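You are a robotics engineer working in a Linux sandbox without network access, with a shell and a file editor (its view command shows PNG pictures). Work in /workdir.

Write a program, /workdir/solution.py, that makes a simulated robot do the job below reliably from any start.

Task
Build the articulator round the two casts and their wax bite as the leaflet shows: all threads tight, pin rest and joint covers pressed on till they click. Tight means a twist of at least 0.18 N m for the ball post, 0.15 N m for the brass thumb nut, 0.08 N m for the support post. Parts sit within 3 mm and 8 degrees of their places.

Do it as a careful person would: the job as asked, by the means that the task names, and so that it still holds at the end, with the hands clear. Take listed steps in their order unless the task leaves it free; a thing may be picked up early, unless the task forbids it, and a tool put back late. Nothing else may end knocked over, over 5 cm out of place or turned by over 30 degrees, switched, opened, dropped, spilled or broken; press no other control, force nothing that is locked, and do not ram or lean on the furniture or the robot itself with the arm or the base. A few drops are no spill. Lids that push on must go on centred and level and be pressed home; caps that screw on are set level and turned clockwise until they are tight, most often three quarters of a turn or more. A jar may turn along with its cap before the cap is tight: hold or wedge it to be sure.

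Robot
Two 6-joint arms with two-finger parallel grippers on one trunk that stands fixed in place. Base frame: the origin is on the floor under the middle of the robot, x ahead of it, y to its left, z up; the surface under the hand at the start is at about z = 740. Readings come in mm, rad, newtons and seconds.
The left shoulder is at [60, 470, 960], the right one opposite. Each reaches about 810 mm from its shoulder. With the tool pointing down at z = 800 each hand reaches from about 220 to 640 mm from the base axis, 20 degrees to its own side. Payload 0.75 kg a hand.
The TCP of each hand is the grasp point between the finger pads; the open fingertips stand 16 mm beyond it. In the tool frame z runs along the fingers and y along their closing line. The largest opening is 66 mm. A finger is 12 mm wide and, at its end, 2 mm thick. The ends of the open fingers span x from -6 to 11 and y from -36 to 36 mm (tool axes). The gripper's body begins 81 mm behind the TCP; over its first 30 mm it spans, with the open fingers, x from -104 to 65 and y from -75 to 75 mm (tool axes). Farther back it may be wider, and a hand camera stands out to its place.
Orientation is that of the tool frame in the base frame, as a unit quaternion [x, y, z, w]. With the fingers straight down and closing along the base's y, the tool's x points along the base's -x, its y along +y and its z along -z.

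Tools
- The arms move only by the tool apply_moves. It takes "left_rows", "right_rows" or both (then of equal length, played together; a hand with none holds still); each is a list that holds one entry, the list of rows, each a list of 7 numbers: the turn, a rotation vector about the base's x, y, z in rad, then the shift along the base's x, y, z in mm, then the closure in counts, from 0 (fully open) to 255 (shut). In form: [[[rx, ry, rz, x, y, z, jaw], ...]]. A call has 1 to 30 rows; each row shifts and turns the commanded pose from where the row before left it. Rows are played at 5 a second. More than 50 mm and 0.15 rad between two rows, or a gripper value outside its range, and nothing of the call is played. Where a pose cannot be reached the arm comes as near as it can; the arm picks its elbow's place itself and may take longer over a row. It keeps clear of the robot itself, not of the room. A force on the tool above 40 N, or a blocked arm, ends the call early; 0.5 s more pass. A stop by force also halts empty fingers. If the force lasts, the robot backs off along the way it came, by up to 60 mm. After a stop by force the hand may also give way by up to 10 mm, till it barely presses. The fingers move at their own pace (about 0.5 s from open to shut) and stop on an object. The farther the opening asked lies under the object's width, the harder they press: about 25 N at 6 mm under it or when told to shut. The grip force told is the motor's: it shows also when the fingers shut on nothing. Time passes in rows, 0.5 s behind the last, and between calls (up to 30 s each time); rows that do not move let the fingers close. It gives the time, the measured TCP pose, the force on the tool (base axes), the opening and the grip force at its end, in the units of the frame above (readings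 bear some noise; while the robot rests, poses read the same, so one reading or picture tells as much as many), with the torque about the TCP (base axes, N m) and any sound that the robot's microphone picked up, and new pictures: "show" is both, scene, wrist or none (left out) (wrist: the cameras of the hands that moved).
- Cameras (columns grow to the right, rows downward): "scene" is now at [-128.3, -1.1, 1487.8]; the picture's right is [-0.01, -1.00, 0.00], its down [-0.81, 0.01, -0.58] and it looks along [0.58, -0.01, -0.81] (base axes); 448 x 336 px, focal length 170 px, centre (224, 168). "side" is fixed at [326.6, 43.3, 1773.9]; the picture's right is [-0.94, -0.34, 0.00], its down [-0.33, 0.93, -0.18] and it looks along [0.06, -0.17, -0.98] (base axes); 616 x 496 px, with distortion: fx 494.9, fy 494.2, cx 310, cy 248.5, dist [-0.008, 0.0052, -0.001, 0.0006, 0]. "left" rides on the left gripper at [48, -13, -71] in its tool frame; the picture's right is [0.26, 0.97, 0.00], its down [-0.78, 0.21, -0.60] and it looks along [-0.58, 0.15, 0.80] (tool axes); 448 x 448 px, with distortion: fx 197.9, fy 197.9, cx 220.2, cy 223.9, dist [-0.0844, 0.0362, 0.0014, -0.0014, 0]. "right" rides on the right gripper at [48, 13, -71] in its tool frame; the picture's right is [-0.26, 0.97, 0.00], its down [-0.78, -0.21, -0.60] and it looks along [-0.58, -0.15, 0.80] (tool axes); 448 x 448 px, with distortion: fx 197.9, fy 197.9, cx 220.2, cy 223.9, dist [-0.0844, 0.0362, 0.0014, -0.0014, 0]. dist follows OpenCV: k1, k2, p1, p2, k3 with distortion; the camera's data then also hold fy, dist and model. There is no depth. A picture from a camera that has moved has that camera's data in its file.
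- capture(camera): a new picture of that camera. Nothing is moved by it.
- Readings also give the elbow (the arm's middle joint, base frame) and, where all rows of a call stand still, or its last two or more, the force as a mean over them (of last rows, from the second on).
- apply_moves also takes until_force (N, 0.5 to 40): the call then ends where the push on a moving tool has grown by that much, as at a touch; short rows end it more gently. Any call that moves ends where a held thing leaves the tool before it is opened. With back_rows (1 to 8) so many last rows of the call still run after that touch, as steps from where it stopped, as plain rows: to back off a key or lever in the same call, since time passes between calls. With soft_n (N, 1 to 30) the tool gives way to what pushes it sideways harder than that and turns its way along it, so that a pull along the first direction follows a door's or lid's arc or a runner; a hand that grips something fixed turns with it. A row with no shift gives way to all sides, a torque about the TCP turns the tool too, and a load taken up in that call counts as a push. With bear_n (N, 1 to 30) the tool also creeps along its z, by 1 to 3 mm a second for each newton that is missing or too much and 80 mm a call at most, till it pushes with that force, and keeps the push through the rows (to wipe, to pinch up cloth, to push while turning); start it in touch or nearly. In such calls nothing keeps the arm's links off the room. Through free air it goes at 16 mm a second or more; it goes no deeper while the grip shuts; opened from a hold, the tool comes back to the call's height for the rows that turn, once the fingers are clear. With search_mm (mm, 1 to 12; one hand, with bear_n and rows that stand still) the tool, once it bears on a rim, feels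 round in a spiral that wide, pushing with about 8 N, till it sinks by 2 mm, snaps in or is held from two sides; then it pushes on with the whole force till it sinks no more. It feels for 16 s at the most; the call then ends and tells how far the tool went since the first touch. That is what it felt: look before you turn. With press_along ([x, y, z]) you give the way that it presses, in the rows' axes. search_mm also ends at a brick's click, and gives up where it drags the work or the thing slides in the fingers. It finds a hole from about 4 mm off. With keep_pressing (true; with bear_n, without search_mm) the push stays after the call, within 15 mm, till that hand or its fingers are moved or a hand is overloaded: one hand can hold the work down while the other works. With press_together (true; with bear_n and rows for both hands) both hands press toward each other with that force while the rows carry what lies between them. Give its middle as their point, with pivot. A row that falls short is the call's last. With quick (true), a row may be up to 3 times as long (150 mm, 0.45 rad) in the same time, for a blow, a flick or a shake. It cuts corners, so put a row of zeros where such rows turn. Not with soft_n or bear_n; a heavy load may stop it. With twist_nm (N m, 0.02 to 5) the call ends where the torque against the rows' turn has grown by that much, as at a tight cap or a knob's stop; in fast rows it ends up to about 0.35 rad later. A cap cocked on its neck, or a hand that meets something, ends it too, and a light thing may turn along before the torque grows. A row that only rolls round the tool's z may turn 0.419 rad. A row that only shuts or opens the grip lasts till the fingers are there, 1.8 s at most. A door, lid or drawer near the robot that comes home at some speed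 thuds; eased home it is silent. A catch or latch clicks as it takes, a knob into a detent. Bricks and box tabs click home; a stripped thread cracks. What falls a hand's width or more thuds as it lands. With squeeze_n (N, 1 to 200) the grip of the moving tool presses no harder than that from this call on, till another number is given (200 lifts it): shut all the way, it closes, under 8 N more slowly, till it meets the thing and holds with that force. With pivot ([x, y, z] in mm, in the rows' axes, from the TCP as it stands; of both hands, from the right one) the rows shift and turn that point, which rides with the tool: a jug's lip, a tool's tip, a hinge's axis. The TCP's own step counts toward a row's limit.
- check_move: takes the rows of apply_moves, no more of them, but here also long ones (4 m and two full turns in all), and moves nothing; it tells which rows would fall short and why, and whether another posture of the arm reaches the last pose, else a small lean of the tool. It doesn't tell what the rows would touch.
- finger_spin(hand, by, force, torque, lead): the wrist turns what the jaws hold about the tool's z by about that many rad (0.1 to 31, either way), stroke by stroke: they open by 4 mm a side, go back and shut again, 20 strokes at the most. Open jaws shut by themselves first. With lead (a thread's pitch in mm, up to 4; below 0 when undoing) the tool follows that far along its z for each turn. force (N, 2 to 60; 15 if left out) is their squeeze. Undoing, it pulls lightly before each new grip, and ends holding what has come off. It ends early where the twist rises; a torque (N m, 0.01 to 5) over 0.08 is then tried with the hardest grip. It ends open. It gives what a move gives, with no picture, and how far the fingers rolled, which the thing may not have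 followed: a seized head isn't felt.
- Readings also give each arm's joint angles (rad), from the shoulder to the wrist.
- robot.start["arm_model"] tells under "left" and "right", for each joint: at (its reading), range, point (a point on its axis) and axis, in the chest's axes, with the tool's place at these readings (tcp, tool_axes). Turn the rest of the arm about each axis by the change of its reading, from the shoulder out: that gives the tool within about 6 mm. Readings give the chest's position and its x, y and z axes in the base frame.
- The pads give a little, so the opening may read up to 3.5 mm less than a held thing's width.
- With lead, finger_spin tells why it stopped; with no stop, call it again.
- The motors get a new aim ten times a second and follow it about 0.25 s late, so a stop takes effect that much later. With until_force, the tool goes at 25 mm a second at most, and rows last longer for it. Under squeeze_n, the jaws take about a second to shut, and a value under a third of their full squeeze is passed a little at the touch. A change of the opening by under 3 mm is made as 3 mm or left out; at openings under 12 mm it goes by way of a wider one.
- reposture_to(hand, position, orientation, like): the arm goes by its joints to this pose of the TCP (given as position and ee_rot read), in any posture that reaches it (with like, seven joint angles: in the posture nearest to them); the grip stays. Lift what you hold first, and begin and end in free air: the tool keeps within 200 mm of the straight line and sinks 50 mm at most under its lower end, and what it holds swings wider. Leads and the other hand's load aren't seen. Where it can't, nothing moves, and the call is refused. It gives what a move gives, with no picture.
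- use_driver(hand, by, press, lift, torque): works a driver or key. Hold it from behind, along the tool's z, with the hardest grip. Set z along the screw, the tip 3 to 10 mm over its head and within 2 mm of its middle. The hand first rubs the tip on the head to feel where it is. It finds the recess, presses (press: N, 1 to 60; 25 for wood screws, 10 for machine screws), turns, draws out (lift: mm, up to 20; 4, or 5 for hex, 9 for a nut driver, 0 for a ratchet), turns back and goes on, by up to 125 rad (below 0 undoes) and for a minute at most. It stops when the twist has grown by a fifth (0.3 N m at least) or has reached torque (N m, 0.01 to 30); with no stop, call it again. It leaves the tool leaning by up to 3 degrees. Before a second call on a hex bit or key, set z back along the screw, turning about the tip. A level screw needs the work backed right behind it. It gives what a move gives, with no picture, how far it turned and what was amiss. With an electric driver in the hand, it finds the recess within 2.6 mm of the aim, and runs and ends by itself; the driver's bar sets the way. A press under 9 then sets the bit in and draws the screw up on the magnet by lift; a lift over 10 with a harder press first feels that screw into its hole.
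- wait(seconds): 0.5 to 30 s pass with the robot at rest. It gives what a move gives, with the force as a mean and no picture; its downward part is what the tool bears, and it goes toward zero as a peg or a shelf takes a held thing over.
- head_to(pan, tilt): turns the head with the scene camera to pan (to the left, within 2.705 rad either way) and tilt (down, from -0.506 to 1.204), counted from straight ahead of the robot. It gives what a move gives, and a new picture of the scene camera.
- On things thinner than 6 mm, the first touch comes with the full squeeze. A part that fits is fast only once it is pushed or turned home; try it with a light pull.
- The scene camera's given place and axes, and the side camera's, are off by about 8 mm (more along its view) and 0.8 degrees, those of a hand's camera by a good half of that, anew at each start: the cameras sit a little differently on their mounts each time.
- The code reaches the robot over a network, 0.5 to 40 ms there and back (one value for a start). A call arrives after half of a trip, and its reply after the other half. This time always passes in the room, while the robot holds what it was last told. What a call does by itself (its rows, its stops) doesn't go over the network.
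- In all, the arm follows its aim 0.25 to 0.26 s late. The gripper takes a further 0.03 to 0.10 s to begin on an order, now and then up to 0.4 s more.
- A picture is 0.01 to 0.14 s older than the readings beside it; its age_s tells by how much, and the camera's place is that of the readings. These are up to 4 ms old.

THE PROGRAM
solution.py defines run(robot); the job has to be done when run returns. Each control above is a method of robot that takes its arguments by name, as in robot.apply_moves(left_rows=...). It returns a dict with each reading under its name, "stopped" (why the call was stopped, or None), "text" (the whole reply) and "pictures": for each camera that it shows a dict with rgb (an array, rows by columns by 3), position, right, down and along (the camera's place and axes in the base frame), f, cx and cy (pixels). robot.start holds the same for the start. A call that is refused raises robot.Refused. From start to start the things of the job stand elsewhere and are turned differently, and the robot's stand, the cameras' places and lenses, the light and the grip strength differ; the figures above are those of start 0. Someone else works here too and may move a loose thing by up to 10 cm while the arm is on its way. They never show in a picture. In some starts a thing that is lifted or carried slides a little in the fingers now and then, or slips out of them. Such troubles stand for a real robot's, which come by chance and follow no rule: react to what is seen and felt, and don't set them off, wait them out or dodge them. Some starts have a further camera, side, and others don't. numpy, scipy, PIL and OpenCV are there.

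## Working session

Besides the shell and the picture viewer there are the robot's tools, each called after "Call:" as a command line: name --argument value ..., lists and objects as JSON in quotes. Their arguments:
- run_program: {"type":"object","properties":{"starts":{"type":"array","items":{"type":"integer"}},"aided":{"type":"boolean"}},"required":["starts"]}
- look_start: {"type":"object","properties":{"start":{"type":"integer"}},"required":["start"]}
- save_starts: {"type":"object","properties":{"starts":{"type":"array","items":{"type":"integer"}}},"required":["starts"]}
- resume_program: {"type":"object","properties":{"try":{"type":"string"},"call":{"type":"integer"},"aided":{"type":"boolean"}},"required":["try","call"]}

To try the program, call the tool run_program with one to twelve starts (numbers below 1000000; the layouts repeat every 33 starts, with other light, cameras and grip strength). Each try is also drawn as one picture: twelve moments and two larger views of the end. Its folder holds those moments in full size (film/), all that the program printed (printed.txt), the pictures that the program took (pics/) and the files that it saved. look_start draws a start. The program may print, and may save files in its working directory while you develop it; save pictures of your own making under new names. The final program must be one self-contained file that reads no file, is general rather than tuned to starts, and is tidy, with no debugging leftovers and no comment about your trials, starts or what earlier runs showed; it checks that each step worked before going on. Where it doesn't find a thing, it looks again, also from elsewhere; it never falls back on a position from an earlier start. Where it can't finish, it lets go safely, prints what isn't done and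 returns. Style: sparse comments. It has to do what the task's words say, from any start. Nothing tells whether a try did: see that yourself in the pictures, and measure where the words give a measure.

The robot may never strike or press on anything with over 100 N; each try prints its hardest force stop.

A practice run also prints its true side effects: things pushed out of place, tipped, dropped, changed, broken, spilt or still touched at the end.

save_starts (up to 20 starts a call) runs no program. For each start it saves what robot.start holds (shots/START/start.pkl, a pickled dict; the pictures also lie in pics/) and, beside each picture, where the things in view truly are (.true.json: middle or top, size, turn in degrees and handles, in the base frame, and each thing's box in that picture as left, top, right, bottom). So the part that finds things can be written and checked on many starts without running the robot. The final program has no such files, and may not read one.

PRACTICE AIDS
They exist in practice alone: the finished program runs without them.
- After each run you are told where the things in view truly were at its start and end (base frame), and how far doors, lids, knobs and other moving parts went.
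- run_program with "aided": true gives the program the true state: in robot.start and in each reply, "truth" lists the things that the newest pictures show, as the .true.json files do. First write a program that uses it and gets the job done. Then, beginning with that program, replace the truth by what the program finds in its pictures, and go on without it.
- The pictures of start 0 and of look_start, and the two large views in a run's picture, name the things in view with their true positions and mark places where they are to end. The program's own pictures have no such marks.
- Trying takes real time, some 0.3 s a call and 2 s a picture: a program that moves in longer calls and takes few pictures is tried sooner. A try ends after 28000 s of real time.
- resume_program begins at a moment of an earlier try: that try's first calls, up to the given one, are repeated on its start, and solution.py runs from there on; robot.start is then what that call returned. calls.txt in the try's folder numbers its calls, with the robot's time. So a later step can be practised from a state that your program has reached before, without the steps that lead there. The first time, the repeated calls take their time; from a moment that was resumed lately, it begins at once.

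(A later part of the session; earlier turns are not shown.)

View /workdir/v/b.png

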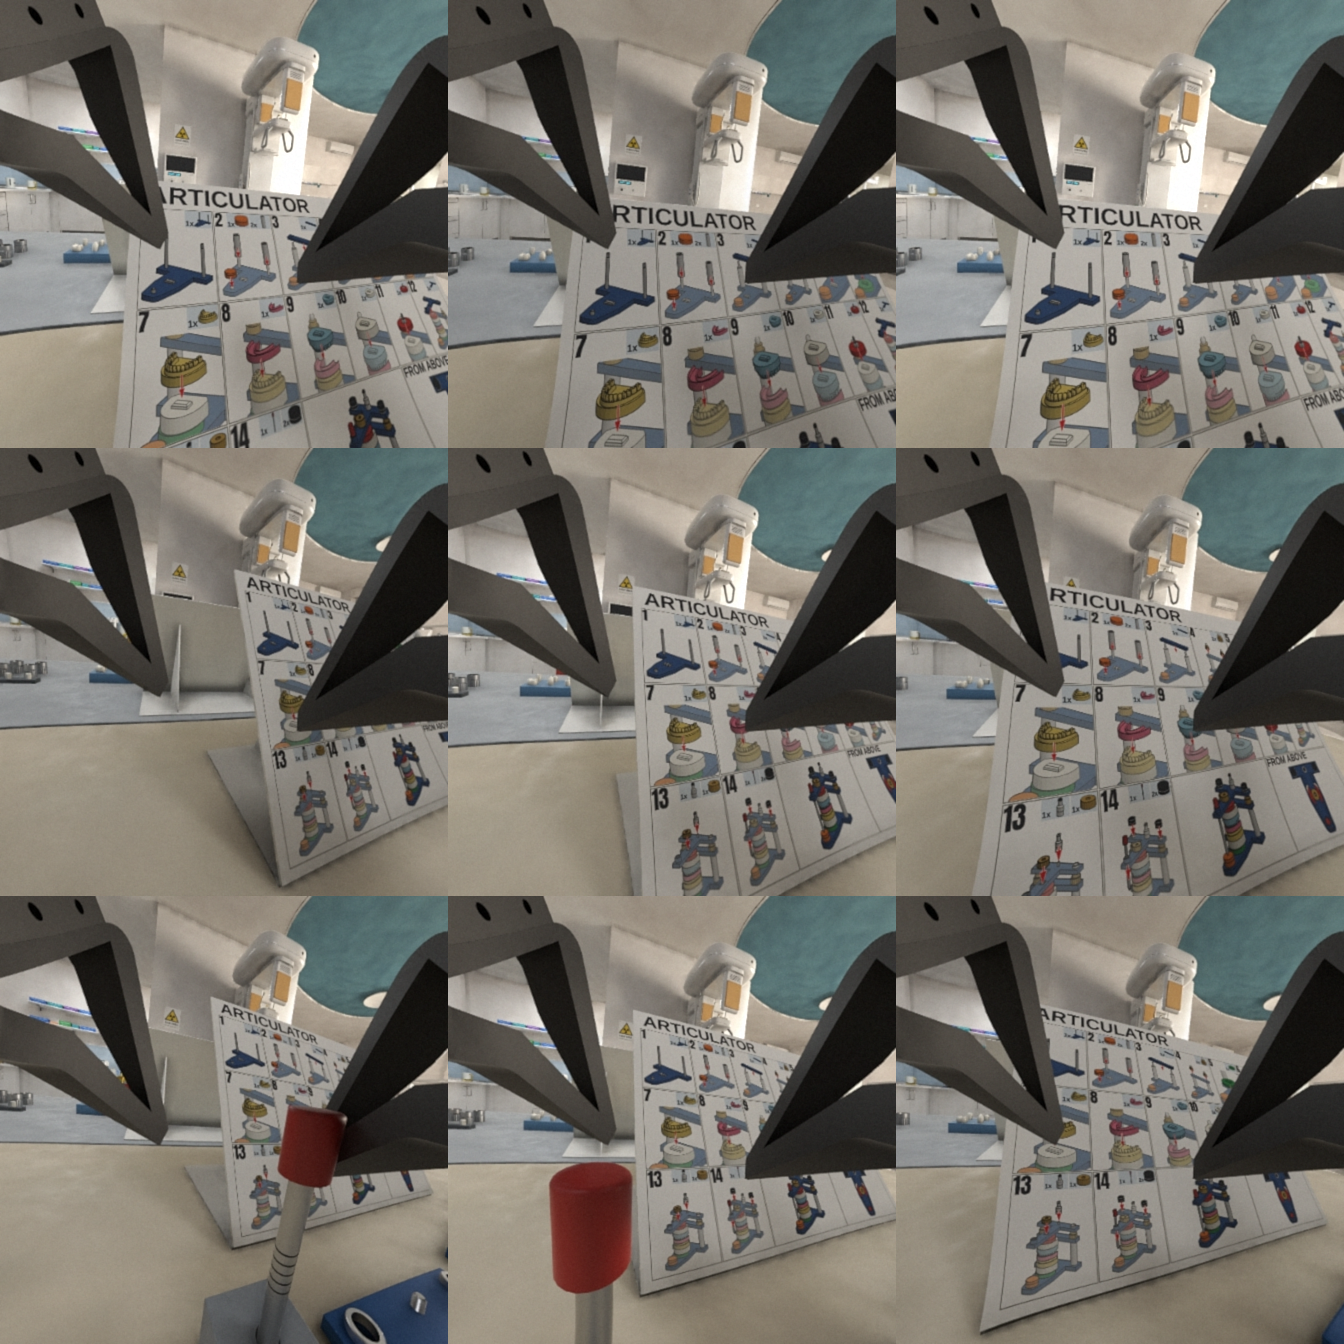

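View /workdir/v/a.png

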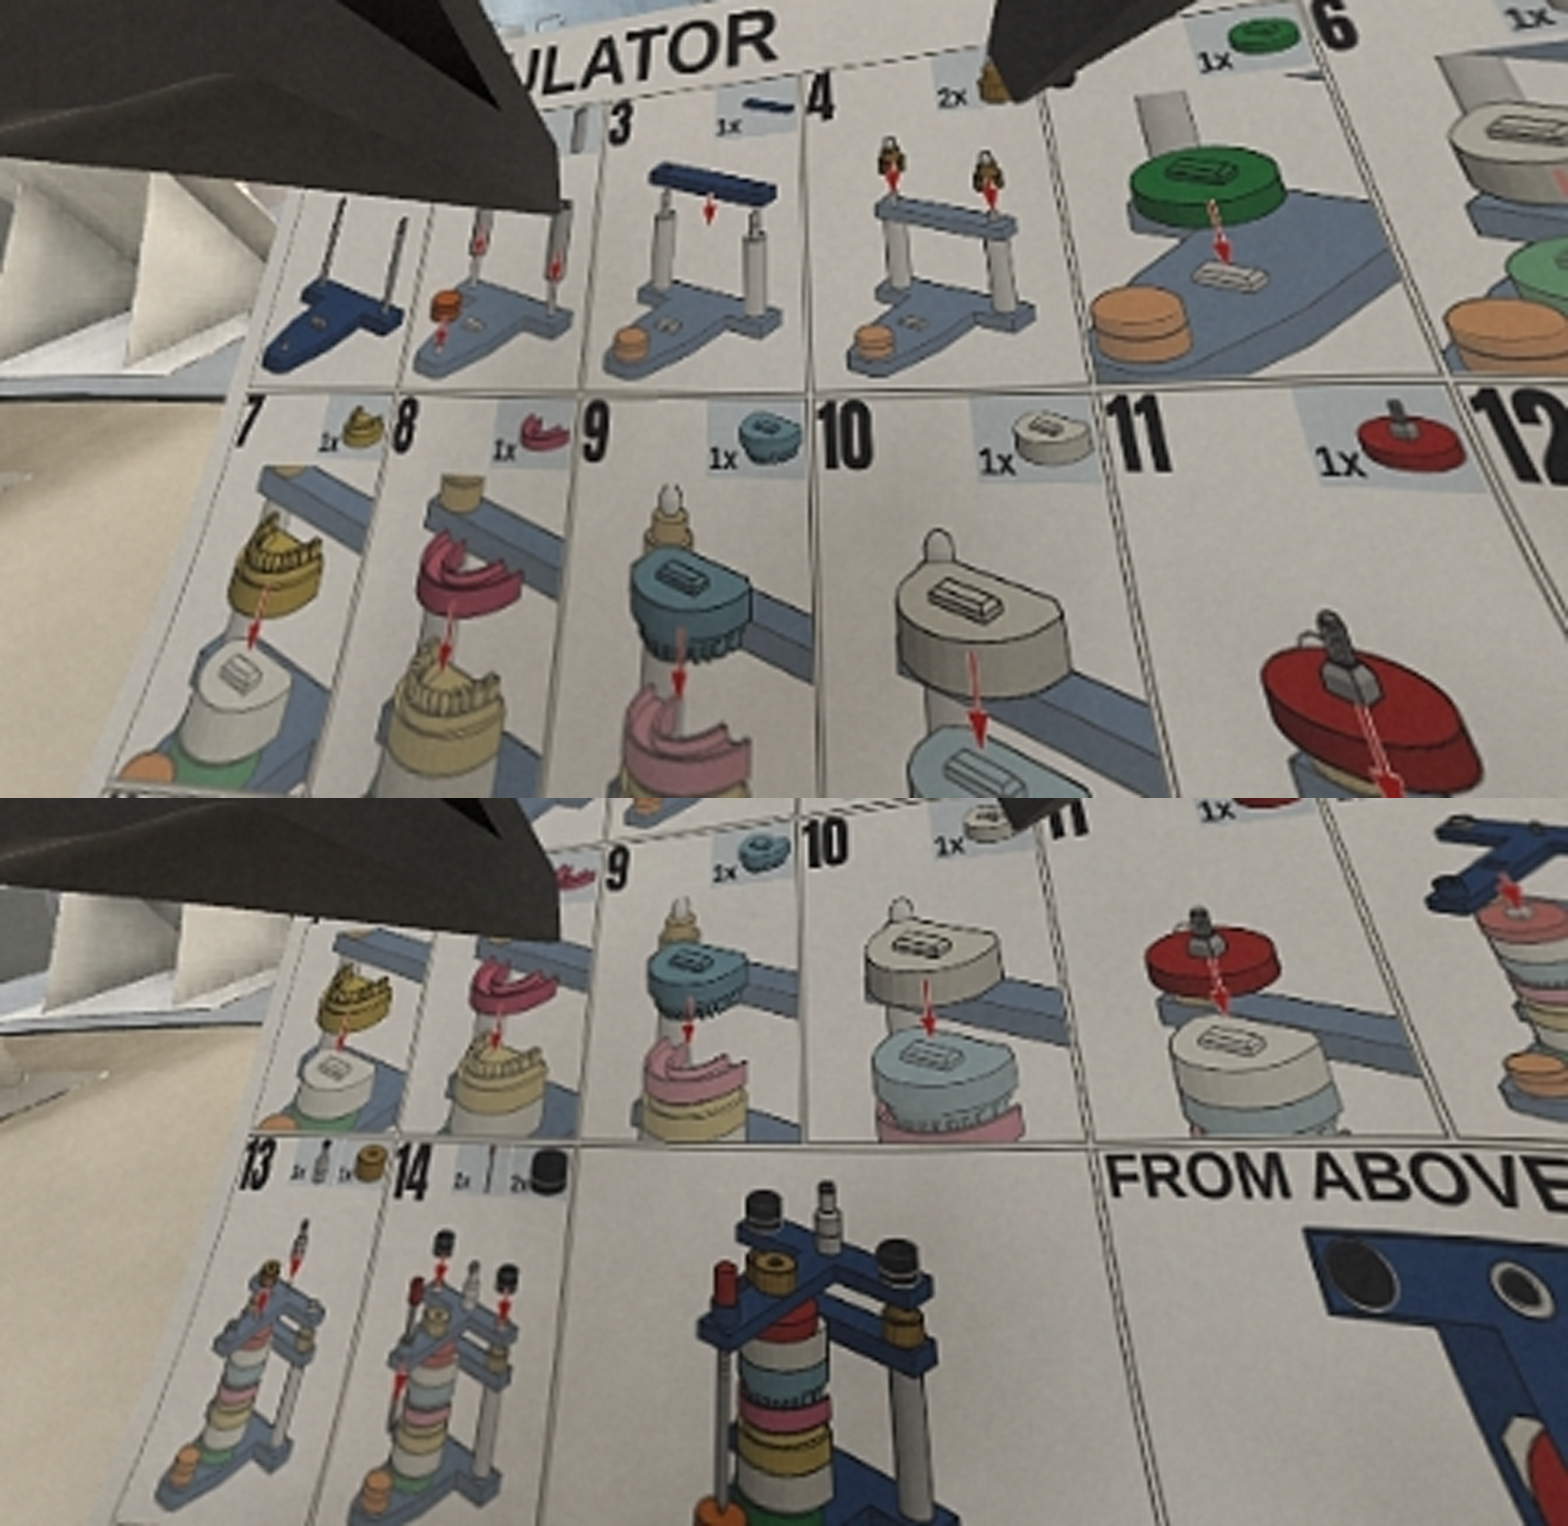

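```bash
cd /workdir
cat > kin.py <<'E'
import numpy as np, cv2, pickle
from scipy.spatial.transform import Rotation as Rot
def rot(v): return Rot.from_rotvec(v).as_matrix()
def rx(a): c,s=np.cos(a),np.sin(a); return np.array([[1,0,0],[0,c,-s],[0,s,c]])
def ry(a): c,s=np.cos(a),np.sin(a); return np.array([[c,0,s],[0,1,0],[-s,0,c]])
def rz(a): c,s=np.cos(a),np.sin(a); return np.array([[c,-s,0],[s,c,0],[0,0,1]])
def pose(R=None,p=None):
    T=np.eye(4)
    if R is not None:T[:3,:3]=R
    if p is not None:T[:3,3]=p
    return T
SH={'left':np.array([60,470,960.]),'right':np.array([60,-470,960.])}
SG={'left':np.array([-1,1,1,-1,1,-1.]),'right':np.ones(6)}
UP=np.array([59.55,0,300.]);FORE=300.;HAND=199.8
LO=np.array([-3.054,-1.815,.035,-3.054,-1.8326,-3.054]);HI=np.array([3.054,1.2217,3.1067,3.054,2.199,3.054])
def chain(h,q):
    p=SH[h];R=rz(q[0]);pts=[p,p];ax=[np.array([0,0,1.]),R[:,1]]
    R=R@ry(q[1]);p=p+R@UP;pts.append(p);ax.append(R[:,1])
    R=R@ry(q[2]-np.pi/2);p=p+R[:,0]*FORE;pts.append(p);ax.append(R[:,0])
    R=R@rx(q[3]);pts.append(p);ax.append(R[:,1])
    R=R@ry(q[4]);pts.append(p);ax.append(R[:,0])
    R=R@rx(q[5]);p=p+R[:,0]*HAND
    return pose(R@ry(np.pi/2),p),np.array(pts),np.array(ax)
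def fk(h,q): return chain(h,q)[0]
def jac(h,q):
    T,pts,ax=chain(h,q);return np.vstack([np.cross(ax,T[:3,3]-pts).T,ax.T])
def ik(h,T):
    w=T[:3,3]-T[:3,2]*HAND-SH[h];q0=np.arctan2(w[1],w[0]);r=np.hypot(w[0],w[1]);d=np.hypot(r,w[2]);L=np.linalg.norm(UP);a=np.arctan2(UP[0],UP[2])
    c=(d*d-L*L-FORE**2)/(2*L*FORE)
    if abs(c)>1:return None
    b=np.arccos(c);q1=np.arctan2(r,w[2])-np.arctan2(FORE*np.sin(b),L+FORE*np.cos(b))-a;q2=b+a
    M=(rz(q0)@ry(q1+q2-np.pi/2)).T@T[:3,:3]@ry(-np.pi/2)
    return np.array([q0,q1,q2,np.arctan2(M[1,0],-M[2,0]),np.arccos(np.clip(M[0,0],-1,1)),np.arctan2(M[0,1],M[0,2])])
def read_q(o,h): return np.array(o[h+'_joint angles'])[[0,1,3,4,5,6]]*SG[h]
def read_T(o,h): return pose(Rot.from_quat(o[h+'_ee_rot']).as_matrix(),o[h+'_position'])
def diff(A,B): return np.r_[A[:3,3]-B[:3,3],Rot.from_matrix(A[:3,:3]@B[:3,:3].T).as_rotvec()]
def down(yaw=0.,pitch=0.): return rz(np.radians(yaw))@ry(-np.radians(pitch))@ry(np.pi)
E
python3 - <<'E'
from kin import *
np.set_printoptions(precision=4,suppress=True,linewidth=200)
for s in range(0,33,4):
    d=pickle.load(open(f'shots/{s}/start.pkl','rb'))
    for h in SH:
        q=read_q(d,h);T=read_T(d,h);qa=np.array(d['arm_model'][h]['at'])[[0,1,3,4,5,6]]*SG[h]
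        print(h,diff(fk(h,qa),T),ik(h,T)-qa)
    for h in SH:
        c=d['pictures'][h];C=pose(np.array([c['right'],c['down'],c['along']]).T,c['position'])
        X=np.linalg.inv(read_T(d,h))@C
        print('    ',h,X[:3,3],Rot.from_matrix(X[:3,:3]).as_rotvec(),c['f'],c['cx'],c['cy'],c['fy'],c['dist'])
E
```

```text
left [ 0.0411 -0.1311  0.1437 -0.0006 -0.0002 -0.001 ] [ 0.     -0.0004  0.0012  0.     -0.0002 -0.001 ]
right [-0.0155  0.1454 -0.2434  0.0007  0.0023  0.0001] [ 0.0003 -0.0014  0.0009 -0.0013 -0.0015  0.0005]
     left [ 48.5625 -13.1749 -70.2335] [-0.5418 -0.4199  1.2667] 197.9 220.2 223.9 197.9 [-0.0844  0.0362  0.0014 -0.0014  0.    ]
     right [ 47.7965  12.7728 -70.292 ] [-0.4449 -0.5813  1.7628] 197.9 220.2 223.9 197.9 [-0.0844  0.0362  0.0014 -0.0014  0.    ]
left [-0.0799 -0.0285 -0.2379  0.0005  0.0006  0.    ] [ 0.0001 -0.0006  0.0003  0.0003 -0.0005  0.0001]
right [0.2426 0.03   0.0467 0.0014 0.0017 0.0012] [ 0.0013 -0.0016  0.0018 -0.0018 -0.0015  0.0027]
     left [ 48.6318 -12.8593 -69.6718] [-0.5429 -0.4181  1.2636] 197.9 220.2 223.9 197.9 [-0.0844  0.0362  0.0014 -0.0014  0.    ]
     right [ 47.5451  12.6916 -70.7005] [-0.4468 -0.5812  1.7598] 197.9 220.2 223.9 197.9 [-0.0844  0.0362  0.0014 -0.0014  0.    ]
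left [-0.2268  0.1159  0.0757 -0.0012  0.0007  0.0003] [-0.0001  0.0032 -0.0057  0.0012  0.0033  0.0004]
right [ 0.0485 -0.0832 -0.191   0.001   0.0019  0.0016] [ 0.0013 -0.0013  0.0006 -0.0013 -0.0009  0.003 ]
     left [ 48.9944 -12.775  -70.1198] [-0.5431 -0.4182  1.263 ] 197.9 220.2 223.9 197.9 [-0.0844  0.0362  0.0014 -0.0014  0.    ]
     right [ 47.7068  12.3586 -70.4513] [-0.4482 -0.58    1.7589] 197.9 220.2 223.9 197.9 [-0.0844  0.0362  0.0014 -0.0014  0.    ]
left [-0.1755  0.1432 -0.0788  0.0004  0.0006 -0.0012] [-0.0002  0.0002 -0.0005 -0.0004 -0.0003 -0.0013]
right [-0.0004  0.2299 -0.007   0.0004  0.0004  0.0013] [-0.0004 -0.0004  0.0004 -0.0005 -0.0003  0.0009]
     left [ 48.6874 -12.8032 -70.0129] [-0.5448 -0.4189  1.2632] 197.9 220.2 223.9 197.9 [-0.0844  0.0362  0.0014 -0.0014  0.    ]
     right [ 48.008   12.9752 -70.6026] [-0.4497 -0.5826  1.7577] 197.9 220.2 223.9 197.9 [-0.0844  0.0362  0.0014 -0.0014  0.    ]
left [-0.0772  0.2386 -0.0651  0.0001  0.0023  0.0004] [-0.0008  0.0002 -0.0006  0.002  -0.0007 -0.0001]
right [-0.0491  0.1592 -0.0928  0.0008  0.0017  0.0004] [ 0.0006 -0.0009  0.0004 -0.0015 -0.0007  0.0009]
     left [ 48.4934 -12.6772 -69.9212] [-0.5447 -0.4177  1.2624] 197.9 220.2 223.9 197.9 [-0.0844  0.0362  0.0014 -0.0014  0.    ]
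     right [ 47.9981  12.8714 -70.5914] [-0.4499 -0.5818  1.7588] 197.9 220.2 223.9 197.9 [-0.0844  0.0362  0.0014 -0.0014  0.    ]
left [ 0.0479 -0.0643 -0.0215 -0.0003  0.0001 -0.0005] [-0.0001 -0.0002  0.0002  0.0002  0.0002 -0.0006]
right [ 0.0512  0.1099 -0.0264  0.0012  0.0022  0.0011] [ 0.0009 -0.0015  0.0012 -0.0016 -0.0015  0.0022]
     left [ 48.6323 -12.9781 -69.8289] [-0.5452 -0.4199  1.2655] 197.9 220.2 223.9 197.9 [-0.0844  0.0362  0.0014 -0.0014  0.    ]
     right [ 47.7682  12.458  -70.8452] [-0.4493 -0.5805  1.761 ] 197.9 220.2 223.9 197.9 [-0.0844  0.0362  0.0014 -0.0014  0.    ]
left [-0.0654  0.0855 -0.0802 -0.0001  0.0014 -0.0002] [-0.0004  0.     -0.0003  0.0013 -0.0004 -0.0003]
right [-0.1174 -0.11   -0.0955 -0.001  -0.0007  0.0002] [-0.0004  0.0008 -0.0011  0.0011  0.0009 -0.0001]
     left [ 48.4351 -12.8135 -70.1003] [-0.5431 -0.4191  1.2629] 197.9 220.2 223.9 197.9 [-0.0844  0.0362  0.0014 -0.0014  0.    ]
     right [ 48.2816  12.5372 -70.3958] [-0.4489 -0.5856  1.7584] 197.9 220.2 223.9 197.9 [-0.0844  0.0362  0.0014 -0.0014  0.    ]
left [-0.0041 -0.0024  0.0055 -0.      0.      0.0001] [ 0.      0.     -0.      0.      0.      0.0001]
right [ 0.1587 -0.0559 -0.0046 -0.0006  0.001   0.0009] [-0.0001 -0.0012  0.0013  0.0005 -0.0011  0.0008]
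     left [ 48.5148 -12.8564 -70.2288] [-0.5431 -0.4199  1.2631] 197.9 220.2 223.9 197.9 [-0.0844  0.0362  0.0014 -0.0014  0.    ]
     right [ 47.8088  12.5582 -70.6507] [-0.4467 -0.5839  1.7586] 197.9 220.2 223.9 197.9 [-0.0844  0.0362  0.0014 -0.0014  0.    ]
left [-0.1389 -0.0178 -0.2778 -0.0004  0.002  -0.0018] [-0.0002 -0.0009  0.0001  0.0003 -0.0011 -0.002 ]
right [-0.1289  0.0748 -0.1066  0.      0.0011  0.0007] [-0.0003 -0.0003 -0.0001  0.     -0.0007  0.0004]
     left [ 48.588  -12.7034 -70.1136] [-0.5433 -0.4184  1.2672] 197.9 220.2 223.9 197.9 [-0.0844  0.0362  0.0014 -0.0014  0.    ]
     right [ 48.0341  12.8464 -70.5977] [-0.4484 -0.5826  1.7613] 197.9 220.2 223.9 197.9 [-0.0844  0.0362  0.0014 -0.0014  0.    ]
```

```bash
cd /workdir; cat > logr.py <<'E'
import pickle, time as _time
class Logged:
    def __init__(s,robot):
        s._r=robot;s.start=robot.start;s.Refused=robot.Refused;s.log=[('start',{},robot.start)];s.tag=''
    def __getattr__(s,name):
        f=getattr(s._r,name)
        def call(**kw):
            o=f(**kw);o['tag']=s.tag;s.log.append((name,kw,o));return o
        return call
    def dump(s):
        pickle.dump(s.log,open('log.pkl','wb'))
E
cat > ex_common.py <<'E'
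np.set_printoptions(precision=2,suppress=True,linewidth=200)
class Arm:
    def __init__(s,robot,h):
        s.r=robot;s.h=h;s.T=read_T(robot.start,h);s.jaw=0;s.last=robot.start
    def go(s,p=None,R=None,jaw=None,step=45,hold=0,**kw):
        T=pose(s.T[:3,:3] if R is None else R,s.T[:3,3] if p is None else p)
        if ik(s.h,T) is None or ik(s.h,T)[2]<0.4: print('unreachable',p);return None
        if jaw is not None:s.jaw=jaw
        d=diff(T,s.T)
        n=int(max(1,np.ceil(np.linalg.norm(d[:3])/step),np.ceil(np.linalg.norm(d[3:])/.14)))
        rows=[[float(x) for x in [*(d[3:]/n),*(d[:3]/n),s.jaw]]]*n+[[0,0,0,0,0,0,s.jaw]]*hold
        while rows:
            o=s.r.apply_moves(**{s.h+'_rows':[rows[:30]]},**kw);rows=rows[30:]
        s.T=T;s.last=o;o['cmd']=T
        if o['stopped']:print('STOP',o['stopped'])
        return o
E
cat kin.py logr.py ex_common.py > solution.py; cat >> solution.py <<'E'
def run(robot):
    robot=Logged(robot)
    try: main(robot)
    finally: robot.dump()
def main(robot):
    L=Arm(robot,'left');R=Arm(robot,'right')
    tr={}
    for t in robot.start['truth']: tr.setdefault(t['name'],[]).append(t)
    print(robot.check_move(right_rows=[[[0,0,0,0,0,0,0]]]))
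    print(robot.check_move(right_rows=[[[0,0,0,600,0,0,0]]]))
    L.go([350,300,1000],down(0))
    o=robot.reposture_to(hand='right',position=[430,-200,950],orientation=[0,1,0,0]);print(o['text']);R.T=pose(down(0),[430,-200,950])
    robot.tag='deadband'
    for ax in range(3):
        for sgn in (1,-1,-1,1):
            for k in range(5):
                R.go(R.T[:3,3]+np.eye(3)[ax]*sgn*3)
    robot.tag='wait'
    for k in range(3): robot.wait(seconds=2)
    robot.tag='jaw'
    for j in (0,60,120,180,255,0):
        R.go(jaw=j,hold=4);robot.capture(camera='right')
    for name,p in [('green',[371,-423,790]),('casts',[470,-360,800]),('red',[600,-439,810]),('wax',[332,-277,790]),('pinrest',[350,-133,810]),('nut',[348,-532,790])]:
        robot.tag=name
        for yaw,pitch in ((0,0),(80,0),(-80,0)):
            if R.go(p,down(yaw,pitch)): robot.capture(camera='right')
        R.go(R=down(0))
    robot.tag='post'
    R.go([500,-490,900]);R.go([680,-490,790],down(0,30));robot.capture(camera='right')
    R.go([680,-490,770],down(0,45));robot.capture(camera='right')
    R.go([600,-400,850],down(10,30))
    robot.tag='cover'
    R.go([640,-330,780],down(10,30));robot.capture(camera='right')
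    R.go([600,-400,850],down(10,30))
    robot.tag='base'
    for p,yaw,pitch in [([450,-200,900],0,0),([450,-130,900],0,0),([450,-130,820],0,0),([490,-130,800],0,0),([490,-130,880],0,0),([530,-140,880],60,0),([480,-130,880],-60,0),([530,-130,900],30,20),([400,-130,850],0,20)]:
        if R.go(p,down(yaw,pitch)): robot.capture(camera='right')
    R.go([350,-350,1000],down(0))
    robot.tag='left'
    for p,yaw,pitch in [([400,60,900],0,0),([354,77,800],0,0),([354,77,800],-70,0),([450,60,810],0,0),([530,58,820],-30,20),([570,58,800],-30,30),([500,100,900],-30,20),([450,185,900],0,0),([476,185,845],0,0),([520,185,910],0,0),([450,260,860],-60,20)]:
        if L.go(p,down(yaw,pitch)): robot.capture(camera='left')
    L.go([350,300,1000],down(0))
E
```

```text
(no output)
```

Call:
run_program --starts '[1]' --aided true

```text
start 1: the program ran to its end; ended at 174 s after 172 calls; force stops 0; side effects: none; picture: runs/005_start1/film.png
truly, at the start (base frame, mm): articulator base middle [528.0, -129.0, 794.0], turned -88.0 degrees; pillar middle [528.0, 185.0, 781.0], turned -90.0 degrees; pillar middle [476.0, 185.0, 781.0], turned -90.0 degrees; cross bar middle [354.0, 77.0, 746.0], turned -62.0 degrees; green mounting plate middle [371.0, -423.0, 747.0], turned -87.0 degrees; plaster block middle [552.0, -337.0, 751.0], turned -104.0 degrees; lower cast middle [488.0, -426.0, 752.0], turned -106.0 degrees; wax bite middle [332.0, -277.0, 745.0], turned -91.0 degrees; upper cast middle [458.0, -300.0, 754.0], turned -107.0 degrees; plaster block middle [484.0, -545.0, 751.0], turned -87.0 degrees; red mounting plate middle [621.0, -439.0, 756.0], turned -99.0 degrees; upper arm middle [516.0, 58.0, 751.0], turned -92.0 degrees; guide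 pin middle [579.0, 186.0, 812.0], turned -90.0 degrees; ball post middle [378.0, -66.0, 758.0], turned -112.0 degrees; ball post middle [398.0, -152.0, 758.0], turned -118.0 degrees; pin rest middle [335.0, -133.0, 748.0], turned -111.0 degrees
truly, at the end (base frame, mm): articulator base middle [528.0, -129.0, 794.0], turned -88.0 degrees; pillar middle [528.0, 185.0, 781.0], turned -90.0 degrees; pillar middle [476.0, 185.0, 781.0], turned -90.0 degrees; cross bar middle [354.0, 77.0, 746.0], turned -62.0 degrees; green mounting plate middle [371.0, -423.0, 747.0], turned -87.0 degrees; plaster block middle [552.0, -337.0, 751.0], turned -104.0 degrees; lower cast middle [488.0, -426.0, 752.0], turned -106.0 degrees; wax bite middle [332.0, -277.0, 745.0], turned -91.0 degrees; upper cast middle [458.0, -300.0, 754.0], turned -107.0 degrees; plaster block middle [484.0, -545.0, 751.0], turned -87.0 degrees; red mounting plate middle [620.0, -438.0, 756.0], turned -99.0 degrees; upper arm middle [516.0, 58.0, 751.0], turned -92.0 degrees; guide pin middle [579.0, 186.0, 812.0], turned -90.0 degrees; ball post middle [378.0, -66.0, 758.0], turned -112.0 degrees; ball post middle [398.0, -152.0, 758.0], turned -118.0 degrees; pin rest middle [335.0, -133.0, 748.0], turned -111.0 degrees
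: [740.0, 752.0]}, {'name': 'green mounting plate', 'centre': [371.0, -423.0, 747.0], 'size': [56.0, 56.0, 15.0], 'yaw': -87.0, 'tilt': 0, 'foot_top_z': [740.0, 755.0]}, {'name': 'plaster block', 'centre': [552.0, -337.0, 751.0], 'size': [58.0, 52.0, 22.0], 'yaw': -104.0, 'tilt': 0, 'foot_top_z': [740.0, 762.0]}, {'name': 'lower cast', 'centre': [488.0, -426.0, 752.0], 'size': [58.0, 52.0, 24.0], 'yaw': -106.0, 'tilt': 0, 'foot_top_z': [740.0, 764.0]}, {'name': 'wax bite', 'centre': [332.0, -277.0, 745.0], 'size': [59.0, 45.0, 11.0], 'yaw': -91.0, 'tilt': 0, 'foot_top_z': [740.0, 751.0]}, {'name': 'upper cast', 'centre': [458.0, -300.0, 754.0], 'size': [58.0, 52.0, 29.0], 'yaw': -107.0, 'tilt': 0, 'foot_top_z': [740.0, 769.0]}, {'name': 'plaster block', 'centre': [484.0, -545.0, 751.0], 'size': [58.0, 52.0, 22.0], 'yaw': -87.0, 'tilt': 0, 'foot_top_z': [740.0, 762.0]}, {'name': 'red mounting plate', 'centre': [621.0, -439.0, 756.0], 'size': [56.0, 56.0, 32.0], 'yaw': -99.0, 'tilt': 0, 'foot_top_z': [740.0, 772.0]}, {'name': 'upper arm', 'centre': [516.0, 58.0, 751.0], 'size': [140.0, 155.0, 22.0], 'yaw': -92.0, 'tilt': 0, 'foot_top_z': [740.0, 762.0]}, {'name': 'guide pin', 'centre': [579.0, 186.0, 812.0], 'size': [16.0, 16.0, 131.0], 'yaw': -90.0, 'tilt': 2, 'foot_top_z': [746.0, 878.0]}, {'name': 'ball post', 'centre': [378.0, -66.0, 758.0], 'size': [26.0, 26.0, 36.0], 'yaw': -112.0, 'tilt': 0, 'foot_top_z': [740.0, 776.0]}, {'name': 'ball post', 'centre': [398.0, -152.0, 758.0], 'size': [26.0, 26.0, 36.0], 'yaw': -118.0, 'tilt': 0, 'foot_top_z': [740.0, 776.0]}, {'name': 'pin rest', 'centre': [335.0, -133.0, 748.0], 'size': [34.0, 34.0, 16.0], 'yaw': -111.0, 'tilt': 0, 'foot_top_z': [740.0, 756.0]}], 'pictures': {}, 'tag': ''}
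time: 3.4
left_position: [351.1, 298.3, 1000.2]
left_ee_rot: [0.0, 1.0, 0.0, -0.01]
left_ft_force: [7.1, -5.1, 1.6]
left_ft_torque: [0.12, 0.1, 0.0]
left_gripper_width: 66.0
left_grasp_force: 0.1
left_joint angles: [0.527, -0.04, 0.0, 1.819, 0.01, 1.379, 0.525]
left_elbow: [100.9, 446.1, 1262.0]
right_position: [426.1, -204.3, 944.1]
right_ee_rot: [0.001, 1.0, -0.006, -0.011]
right_ft_force: [-7.1, -4.8, -0.8]
right_ft_torque: [-0.1, 0.15, 0.0]
right_gripper_width: 66.0
right_grasp_force: 0.2
right_joint angles: [0.627, 0.379, 0.0, 1.438, 0.003, 1.351, 0.627]
right_elbow: [195.0, -372.1, 1217.1]
chest position: [0.2, 0.1, 960.0]
chest axes: [[1.0, 0.0001, 0.0], [-0.0001, 1.0, 0.0], [0.0, 0.0, 1.0]]
head pan, tilt: [-0.182, 0.833]
```

```bash
cd /workdir; cut -c1-400 runs/005_start1/printed.txt | head -8; python3 - <<'E'
from kin import *
np.set_printoptions(precision=1,suppress=True,linewidth=200)
log=pickle.load(open('runs/005_start1/log.pkl','rb'))
for n,kw,o in log:
    if n=='check_move':print(o['text'],o.keys())
    if o.get('tag') in('deadband',) :
        T=read_T(o,'right');q=read_q(o,'right');qc=ik('right',o['cmd'])
        J=jac('right',q);J[:3]/=1000
        tau=J.T@np.r_[o['right_ft_force'],o['right_ft_torque']]
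        print(o['cmd'][:3,3],T[:3,3]-o['cmd'][:3,3],(q-qc)*1000,tau.round(2)*10)
    if o.get('tag')=='wait':print(o['right_position'],o['right_ft_force'],o['right_ft_torque'])
    if o.get('tag')=='jaw' and n!='capture':print(kw['right_rows'][0][0][6],o['right_gripper_width'],o['right_grasp_force'])
ims=[(o['tag'],list(o['pictures'].values())[0]['rgb'][::-1,::-1,::-1]) for n,kw,o in log if n=='capture']
print([(i,t) for i,(t,_) in enumerate(ims)])
def sheet(idx,f,w=4):
    a=[ims[i][1] for i in idx]
    while len(a)%w:a.append(a[0]*0)
    cv2.imwrite(f,np.vstack([np.hstack(a[i:i+w]) for i in range(0,len(a),w)]))
sheet([2,4,6,7,9,10,12,13,15,18,19,21],'v/a.png')
sheet(range(24,36),'v/b.png')
sheet(range(36,len(ims)),'v/c.png')
E
```

```text
{'stopped': None, 'text': 'every row is in reach', 'every row is in reach': '', 'truth': [{'name': 'articulator base', 'centre': [528.0, -129.0, 794.0], 'size': [144.0, 165.0, 108.0], 'yaw': -88.0, 'tilt': 0, 'foot_top_z': [740.0, 848.0]}, {'name': 'pillar', 'centre': [528.0, 185.0, 781.0], 'size': [20.0, 20.0, 70.0], 'yaw': -90.0, 'tilt': 0, 'foot_top_z': [746.0, 816.0]}, {'name': 'pillar', 'cent
{'stopped': None, 'text': 'right hand would fall short: row 1 (row 1: the arm is stretched; short by 341.0 mm and 0.0 rad; no clear posture reaches the last pose from here)', 'right hand would fall short': 'row 1 (row 1: the arm is stretched; short by 341.0 mm and 0.0 rad; no clear posture reaches the last pose from here)', 'truth': [{'name': 'articulator base', 'centre': [528.0, -129.0, 794.0], '
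time: 3.4
left_position: [351.1, 298.3, 1000.2]
left_ee_rot: [0.0, 1.0, 0.0, -0.01]
left_ft_force: [7.1, -5.1, 1.6]
left_ft_torque: [0.12, 0.1, 0.0]
left_gripper_width: 66.0
every row is in reach dict_keys(['stopped', 'text', 'every row is in reach', 'truth', 'pictures', 'tag'])
right hand would fall short: row 1 (row 1: the arm is stretched; short by 341.0 mm and 0.0 rad; no clear posture reaches the last pose from here) dict_keys(['stopped', 'text', 'right hand would fall short', 'truth', 'pictures', 'tag'])
[ 433. -200.  950.] [-3.8 -1.8 -6.9] [ 0.4  6.2 14.4  2.   1.7  1.4] [-4.4 11.5 30.2 -1.1 17.4  0.3]
[ 436. -200.  950.] [-4.1 -0.5 -6.5] [ 4.2  4.9 13.5  2.  -1.1  4.2] [-1.4 13.7 35.   0.3 19.   0.4]
[ 439. -200.  950.] [-3.7 -0.4 -6.4] [2.  6.5 9.8 2.  1.  2. ] [ 6.7 12.8 33.3  3.7 18.3  0.5]
[ 442. -200.  950.] [-3.4  0.  -6.9] [ 2.7  7.1 11.3  2.  -1.   2.7] [ 4.4  8.2 29.5  1.9 17.7 -0. ]
[ 445. -200.  950.] [-3.4  0.  -6.9] [2.4 9.5 8.9 2.  0.9 2.4] [ 3.   7.3 29.2  1.4 18.   0.1]
[ 442. -200.  950.] [ 0.  -0.7 -7.4] [-2.3 18.1 -2.7  2.   6.  -2.3] [-3.9  2.4  2.1 -1.3  0.5 -0. ]
[ 439. -200.  950.] [ 0.7 -1.4 -9.6] [-5.  26.5 -7.2  2.   9.  -5. ] [  0.1  -7.7 -20.8   0.5 -11.   -0.2]
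[ 436. -200.  950.] [  0.9  -1.6 -13.4] [-4.8 34.9 -8.5  2.   8.9 -4.8] [  0.1  -7.4 -27.3   0.6 -16.4  -0. ]
[ 433. -200.  950.] [  0.4  -1.7 -17.8] [-3.6 43.2 -6.6  2.   8.7 -3.6] [ -3.6  -6.4 -31.8  -1.2 -20.1  -0. ]
[ 430. -200.  950.] [  1.1  -2.2 -17.7] [-5.4 42.5 -6.5  2.   8.4 -5.4] [ -0.9  -4.4 -30.5  -0.1 -20.   -0.2]
[ 427. -200.  950.] [  0.6  -2.2 -17.5] [-6.3 41.7 -4.3  2.   6.  -4.3] [ -1.1  -2.8 -33.2  -0.4 -22.5  -0.2]
[ 424. -200.  950.] [  0.3  -1.4 -17.2] [-3.2 40.8 -5.9  2.   6.5 -3.2] [ -0.9  -3.7 -29.9  -0.1 -19.5  -0.2]
[ 421. -200.  950.] [  0.4  -1.6 -18.1] [-3.2 43.8 -6.4  2.   6.  -5.2] [ -5.9  -2.  -29.4  -2.4 -19.9  -0.4]
[ 418. -200.  950.] [  0.2  -1.  -16.8] [-4.2 42.8 -7.7  2.   8.3 -4.2] [  3.4  -4.7 -31.9   1.9 -20.3  -0.1]
[ 415. -200.  950.] [ -0.5  -1.2 -16.9] [-2.2 40.7 -2.8  2.   5.6 -2.2] [ -0.4  -4.1 -29.5   0.1 -18.7  -0.3]
[ 418. -200.  950.] [ -3.6  -1.2 -16.9] [ 1.8 32.8  9.3  2.   1.3  1.8] [-0.4 14.3 12.2  0.6  1.9  0.6]
[ 421. -200.  950.] [ -4.7  -0.4 -14.9] [ 5.8 24.8 14.6  2.  -1.   3.8] [-1.1 17.2 22.5  0.4  7.1  0.5]
[ 424. -200.  950.] [ -4.7  -0.8 -12.2] [ 3.8 16.8 17.1  2.  -2.5  2.8] [ 0.7 10.5 23.7  1.2 11.4  0.4]
[ 427. -200.  950.] [-4.3 -0.9 -9. ] [ 2.7  8.7 16.7  2.  -3.   2.7] [ 0.9 10.2 26.9  1.2 14.1  0.5]
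[ 430. -200.  950.] [-4.1 -0.6 -6.4] [ 3.6  3.5 15.5  2.  -2.6  3.6] [-0.4  7.2 29.3  0.6 17.6  0.6]
[ 430. -197.  950.] [-2.5 -2.5 -6.4] [-1.7  6.5 12.9  2.  -1.  -1.7] [ 2.4 10.8 30.5  1.7 17.1  0.3]
[ 430. -194.  950.] [-1.9 -2.9 -7.2] [-3.9  7.4 12.5  2.  -2.5 -3.9] [-2.5 12.9 33.1 -1.5 17.9 -0.6]
[ 430. -191.  950.] [-2.2 -2.7 -6.9] [-4.1  6.2 13.3  2.  -1.1 -4.1] [-0.9 13.3 33.4 -0.1 18.  -0. ]
[ 430. -188.  950.] [-2.4 -3.3 -6.8] [-3.2  6.  16.1  2.  -0.7 -3.2] [-3.6 13.2 32.7 -1.1 17.5  0.1]
[ 430. -185.  950.] [-2.5 -3.3 -6.6] [-3.3  4.7 16.2  2.  -1.4 -3.3] [-4.6  4.6 23.4 -1.8 15.3 -0.4]
[ 430. -188.  950.] [-2.6 -0.1 -6.6] [ 1.8 11.   6.1  2.   2.3  2.8] [ 3.8  4.7 13.6  2.2  7.8  0.2]
[ 430. -191.  950.] [-1.6  1.5 -7. ] [ 2.9 17.2 -2.7  2.   5.9  2.9] [ -0.1 -12.7 -19.4   0.9  -7.8   0.4]
[ 430. -194.  950.] [ -2.4   1.3 -10.3] [ 5.1 23.4 -1.5  2.   6.5  3.1] [  3.4  -8.1 -19.9   2.6 -10.1   0.5]
[ 430. -197.  950.] [ -1.7   1.5 -12.1] [ 5.3 29.5 -4.1  2.   8.   3.3] [ -2.4  -5.9 -21.9  -0.4 -12.8   0.3]
[ 430. -200.  950.] [ -1.5   1.7 -14.4] [ 4.6 35.5 -6.5  2.   8.4  3.6] [ -1.7  -5.1 -24.7   0.1 -15.3   0.3]
[ 430. -203.  950.] [ -1.6   1.3 -17.6] [ 2.9 41.4 -3.8  2.   5.8  2.9] [  1.1  -2.3 -28.6   1.3 -19.6   0.3]
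[ 430. -206.  950.] [ -1.5   0.8 -17.9] [ 3.3 42.3 -4.   2.   6.1  3.3] [  0.6  -2.3 -31.3   1.  -21.4   0.5]
[ 430. -209.  950.] [ -1.6   1.3 -17.4] [ 3.7 42.2 -6.1  2.   7.3  1.7] [ -0.7  -0.2 -28.5   0.5 -20.5   0.3]
[ 430. -212.  950.] [ -2.4   1.5 -18.1] [ 5.1 40.9 -1.   2.   3.5  4.1] [  1.   -2.8 -29.6   0.7 -19.8   0.2]
[ 430. -215.  950.] [ -2.4   0.9 -17.2] [ 3.6 39.6 -1.8  2.   4.6  2.6] [ -1.1  -3.5 -28.5   0.2 -18.7   0.6]
[ 430. -212.  950.] [ -2.3  -2.3 -17.1] [-1.9 32.9  7.   2.   1.5 -2.9] [ 0.  12.3  4.9  0.5 -3.3 -0. ]
[ 430. -209.  950.] [ -2.7  -3.2 -16.2] [-3.3 27.2 12.9  2.  -1.7 -3.3] [-2.3 15.2 21.7 -0.5  7.7  0.1]
[ 430. -206.  950.] [ -2.6  -2.6 -13.3] [-1.7 21.3 13.   2.  -0.9 -3.7] [-2.8 15.7 25.4 -1.3 10.4 -0.2]
[ 430. -203.  950.] [ -1.7  -2.3 -10.1] [-2.1 15.4 10.2  2.  -1.2 -2.1] [ 0.4 13.2 26.9  0.5 12.6 -0. ]
[ 430. -200.  950.] [-2.3 -3.6 -9.1] [-3.4  9.5 15.5  2.  -2.6 -3.4] [-3.6  9.7 28.2 -0.9 15.  -0.1]
[ 430. -200.  953.] [-1.7 -2.8 -8.6] [-3.4 11.8 10.2  2.   0.5 -3.4] [-3.9 13.4 31.2 -1.2 16.1 -0.3]
[ 430. -200.  956.] [ -2.7  -2.9 -11.5] [-2.4 14.  16.9  2.  -2.5 -2.4] [-2.5 13.6 27.7 -0.8 13.3 -0. ]
[ 430. -200.  959.] [ -2.5  -2.7 -12.7] [-2.4 17.1 18.8  2.  -4.5 -2.4] [-3.2 11.9 24.2 -1.1 11.  -0.3]
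[ 430. -200.  962.] [ -2.4  -2.6 -13.1] [-2.4 19.2 14.9  2.  -3.6 -2.4] [ 2.5 12.4 23.3  1.2 10.3 -0.5]
[ 430. -200.  965.] [ -2.6  -2.5 -14.1] [-2.4 21.1 15.   2.  -3.7 -2.4] [-2.6 11.3 21.2 -0.5  9.3  0.1]
[ 430. -200.  962.] [ -2.5  -2.5 -11. ] [-2.4 19.2  7.9  2.   5.4 -2.4] [-0.9  4.1  4.7  0.1  2.8 -0.1]
[ 430. -200.  959.] [-0.8 -1.3 -8.1] [-2.4 17.1  0.8  2.   5.5 -2.4] [  0.8  -9.5 -11.8   0.7  -3.1  -0. ]
[ 430. -200.  956.] [ 0.2 -0.6 -5.3] [-2.4 15.  -6.1  2.   7.5 -2.4] [  0.4 -12.2 -10.    1.1  -0.2   0.1]
[ 430. -200.  953.] [ 0.6  0.  -3.4] [-2.4 11.8 -6.8  2.   7.5 -2.4] [ -2.6 -13.5 -18.1  -0.5  -5.8   0.2]
[ 430. -200.  950.] [ 0.1 -0.5 -3.3] [-2.4  9.5 -3.5  2.   6.4 -2.4] [ -1.3 -11.5 -17.5   0.1  -6.4   0.4]
[ 430. -200.  947.] [ 0.9  0.1 -1.7] [-2.4 10.1 -8.   2.   6.3 -2.4] [ -2.3 -16.1 -17.2  -0.4  -4.1  -0.2]
[ 430. -200.  944.] [ 0.  -0.5 -1.6] [-2.4  5.6 -5.5  2.   8.2 -2.4] [ -1.8 -10.5 -12.5   0.   -3.1   0.3]
[ 430. -200.  941.] [ 0.4 -0.4 -1.6] [-2.4  9.1 -6.8  2.  10.1 -2.4] [  0.3 -11.2 -14.4   1.   -4.2   0.3]
[ 430. -200.  938.] [ 0.5  0.2 -1.1] [-2.4  7.5 -9.9  2.   9.9 -2.4] [  0.9 -14.2 -14.1   1.3  -2.5   0.1]
[ 430. -200.  935.] [ 0.  -0.2 -0.8] [-2.4  4.7 -5.   2.   8.7 -2.4] [  1.2 -16.2 -15.2   1.4  -2.5  -0. ]
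[ 430. -200.  938.] [-0.1 -0.3 -4.2] [-2.4  7.5  1.1  2.  -2.1 -2.4] [ 0.8 -5.3 -4.3  1.1 -1.9  0.3]
[ 430. -200.  941.] [-1.8 -1.8 -7. ] [-2.4 10.1  7.2  2.   1.1 -2.4] [ 1.8 11.6 24.8  1.3 12.1  0.1]
[ 430. -200.  944.] [-2.8 -2.5 -9.7] [-2.4 12.6 11.5  2.   1.2 -2.4] [-2.9 12.4 26.5 -0.6 12.8  0.2]
[ 430. -200.  947.] [ -2.7  -2.5 -11. ] [-2.4 17.1 13.   2.  -0.7 -2.4] [-2.8  8.8 23.9 -1.1 12.4 -0.1]
[ 430. -200.  950.] [ -1.8  -2.  -11.1] [-2.4 19.5  8.5  2.   1.4 -2.4] [-1.4 14.3 26.9  0.1 12.3  0.2]
[428.2, -202.0, 938.9] [-3.3, -2.5, -3.1] [0.12, -0.09, 0.02]
[428.2, -202.0, 938.9] [-4.2, -3.4, -2.5] [0.15, -0.13, -0.01]
[428.2, -202.0, 938.9] [-2.7, -3.3, -1.5] [0.14, -0.13, 0.01]
0.0 66.0 0.0
60.0 50.0 0.0
120.0 35.0 0.1
180.0 19.0 0.0
255.0 0.0 23.1
0.0 65.8 0.1
[(0, 'jaw'), (1, 'jaw'), (2, 'jaw'), (3, 'jaw'), (4, 'jaw'), (5, 'jaw'), (6, 'green'), (7, 'green'), (8, 'green'), (9, 'casts'), (10, 'casts'), (11, 'casts'), (12, 'red'), (13, 'red'), (14, 'red'), (15, 'wax'), (16, 'wax'), (17, 'wax'), (18, 'pinrest'), (19, 'pinrest'), (20, 'pinrest'), (21, 'nut'), (22, 'nut'), (23, 'nut'), (24, 'post'), (25, 'post'), (26, 'cover'), (27, 'base'), (28, 'base'), (29, 'base'), (30, 'base'), (31, 'base'), (32, 'base'), (33, 'base'), (34, 'base'), (35, 'base'), (36, 'left'), (37, 'left'), (38, 'left'), (39, 'left'), (40, 'left'), (41, 'left'), (42, 'left'), (43, 'left'), (44, 'left'), (45, 'left'), (46, 'left')]
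```

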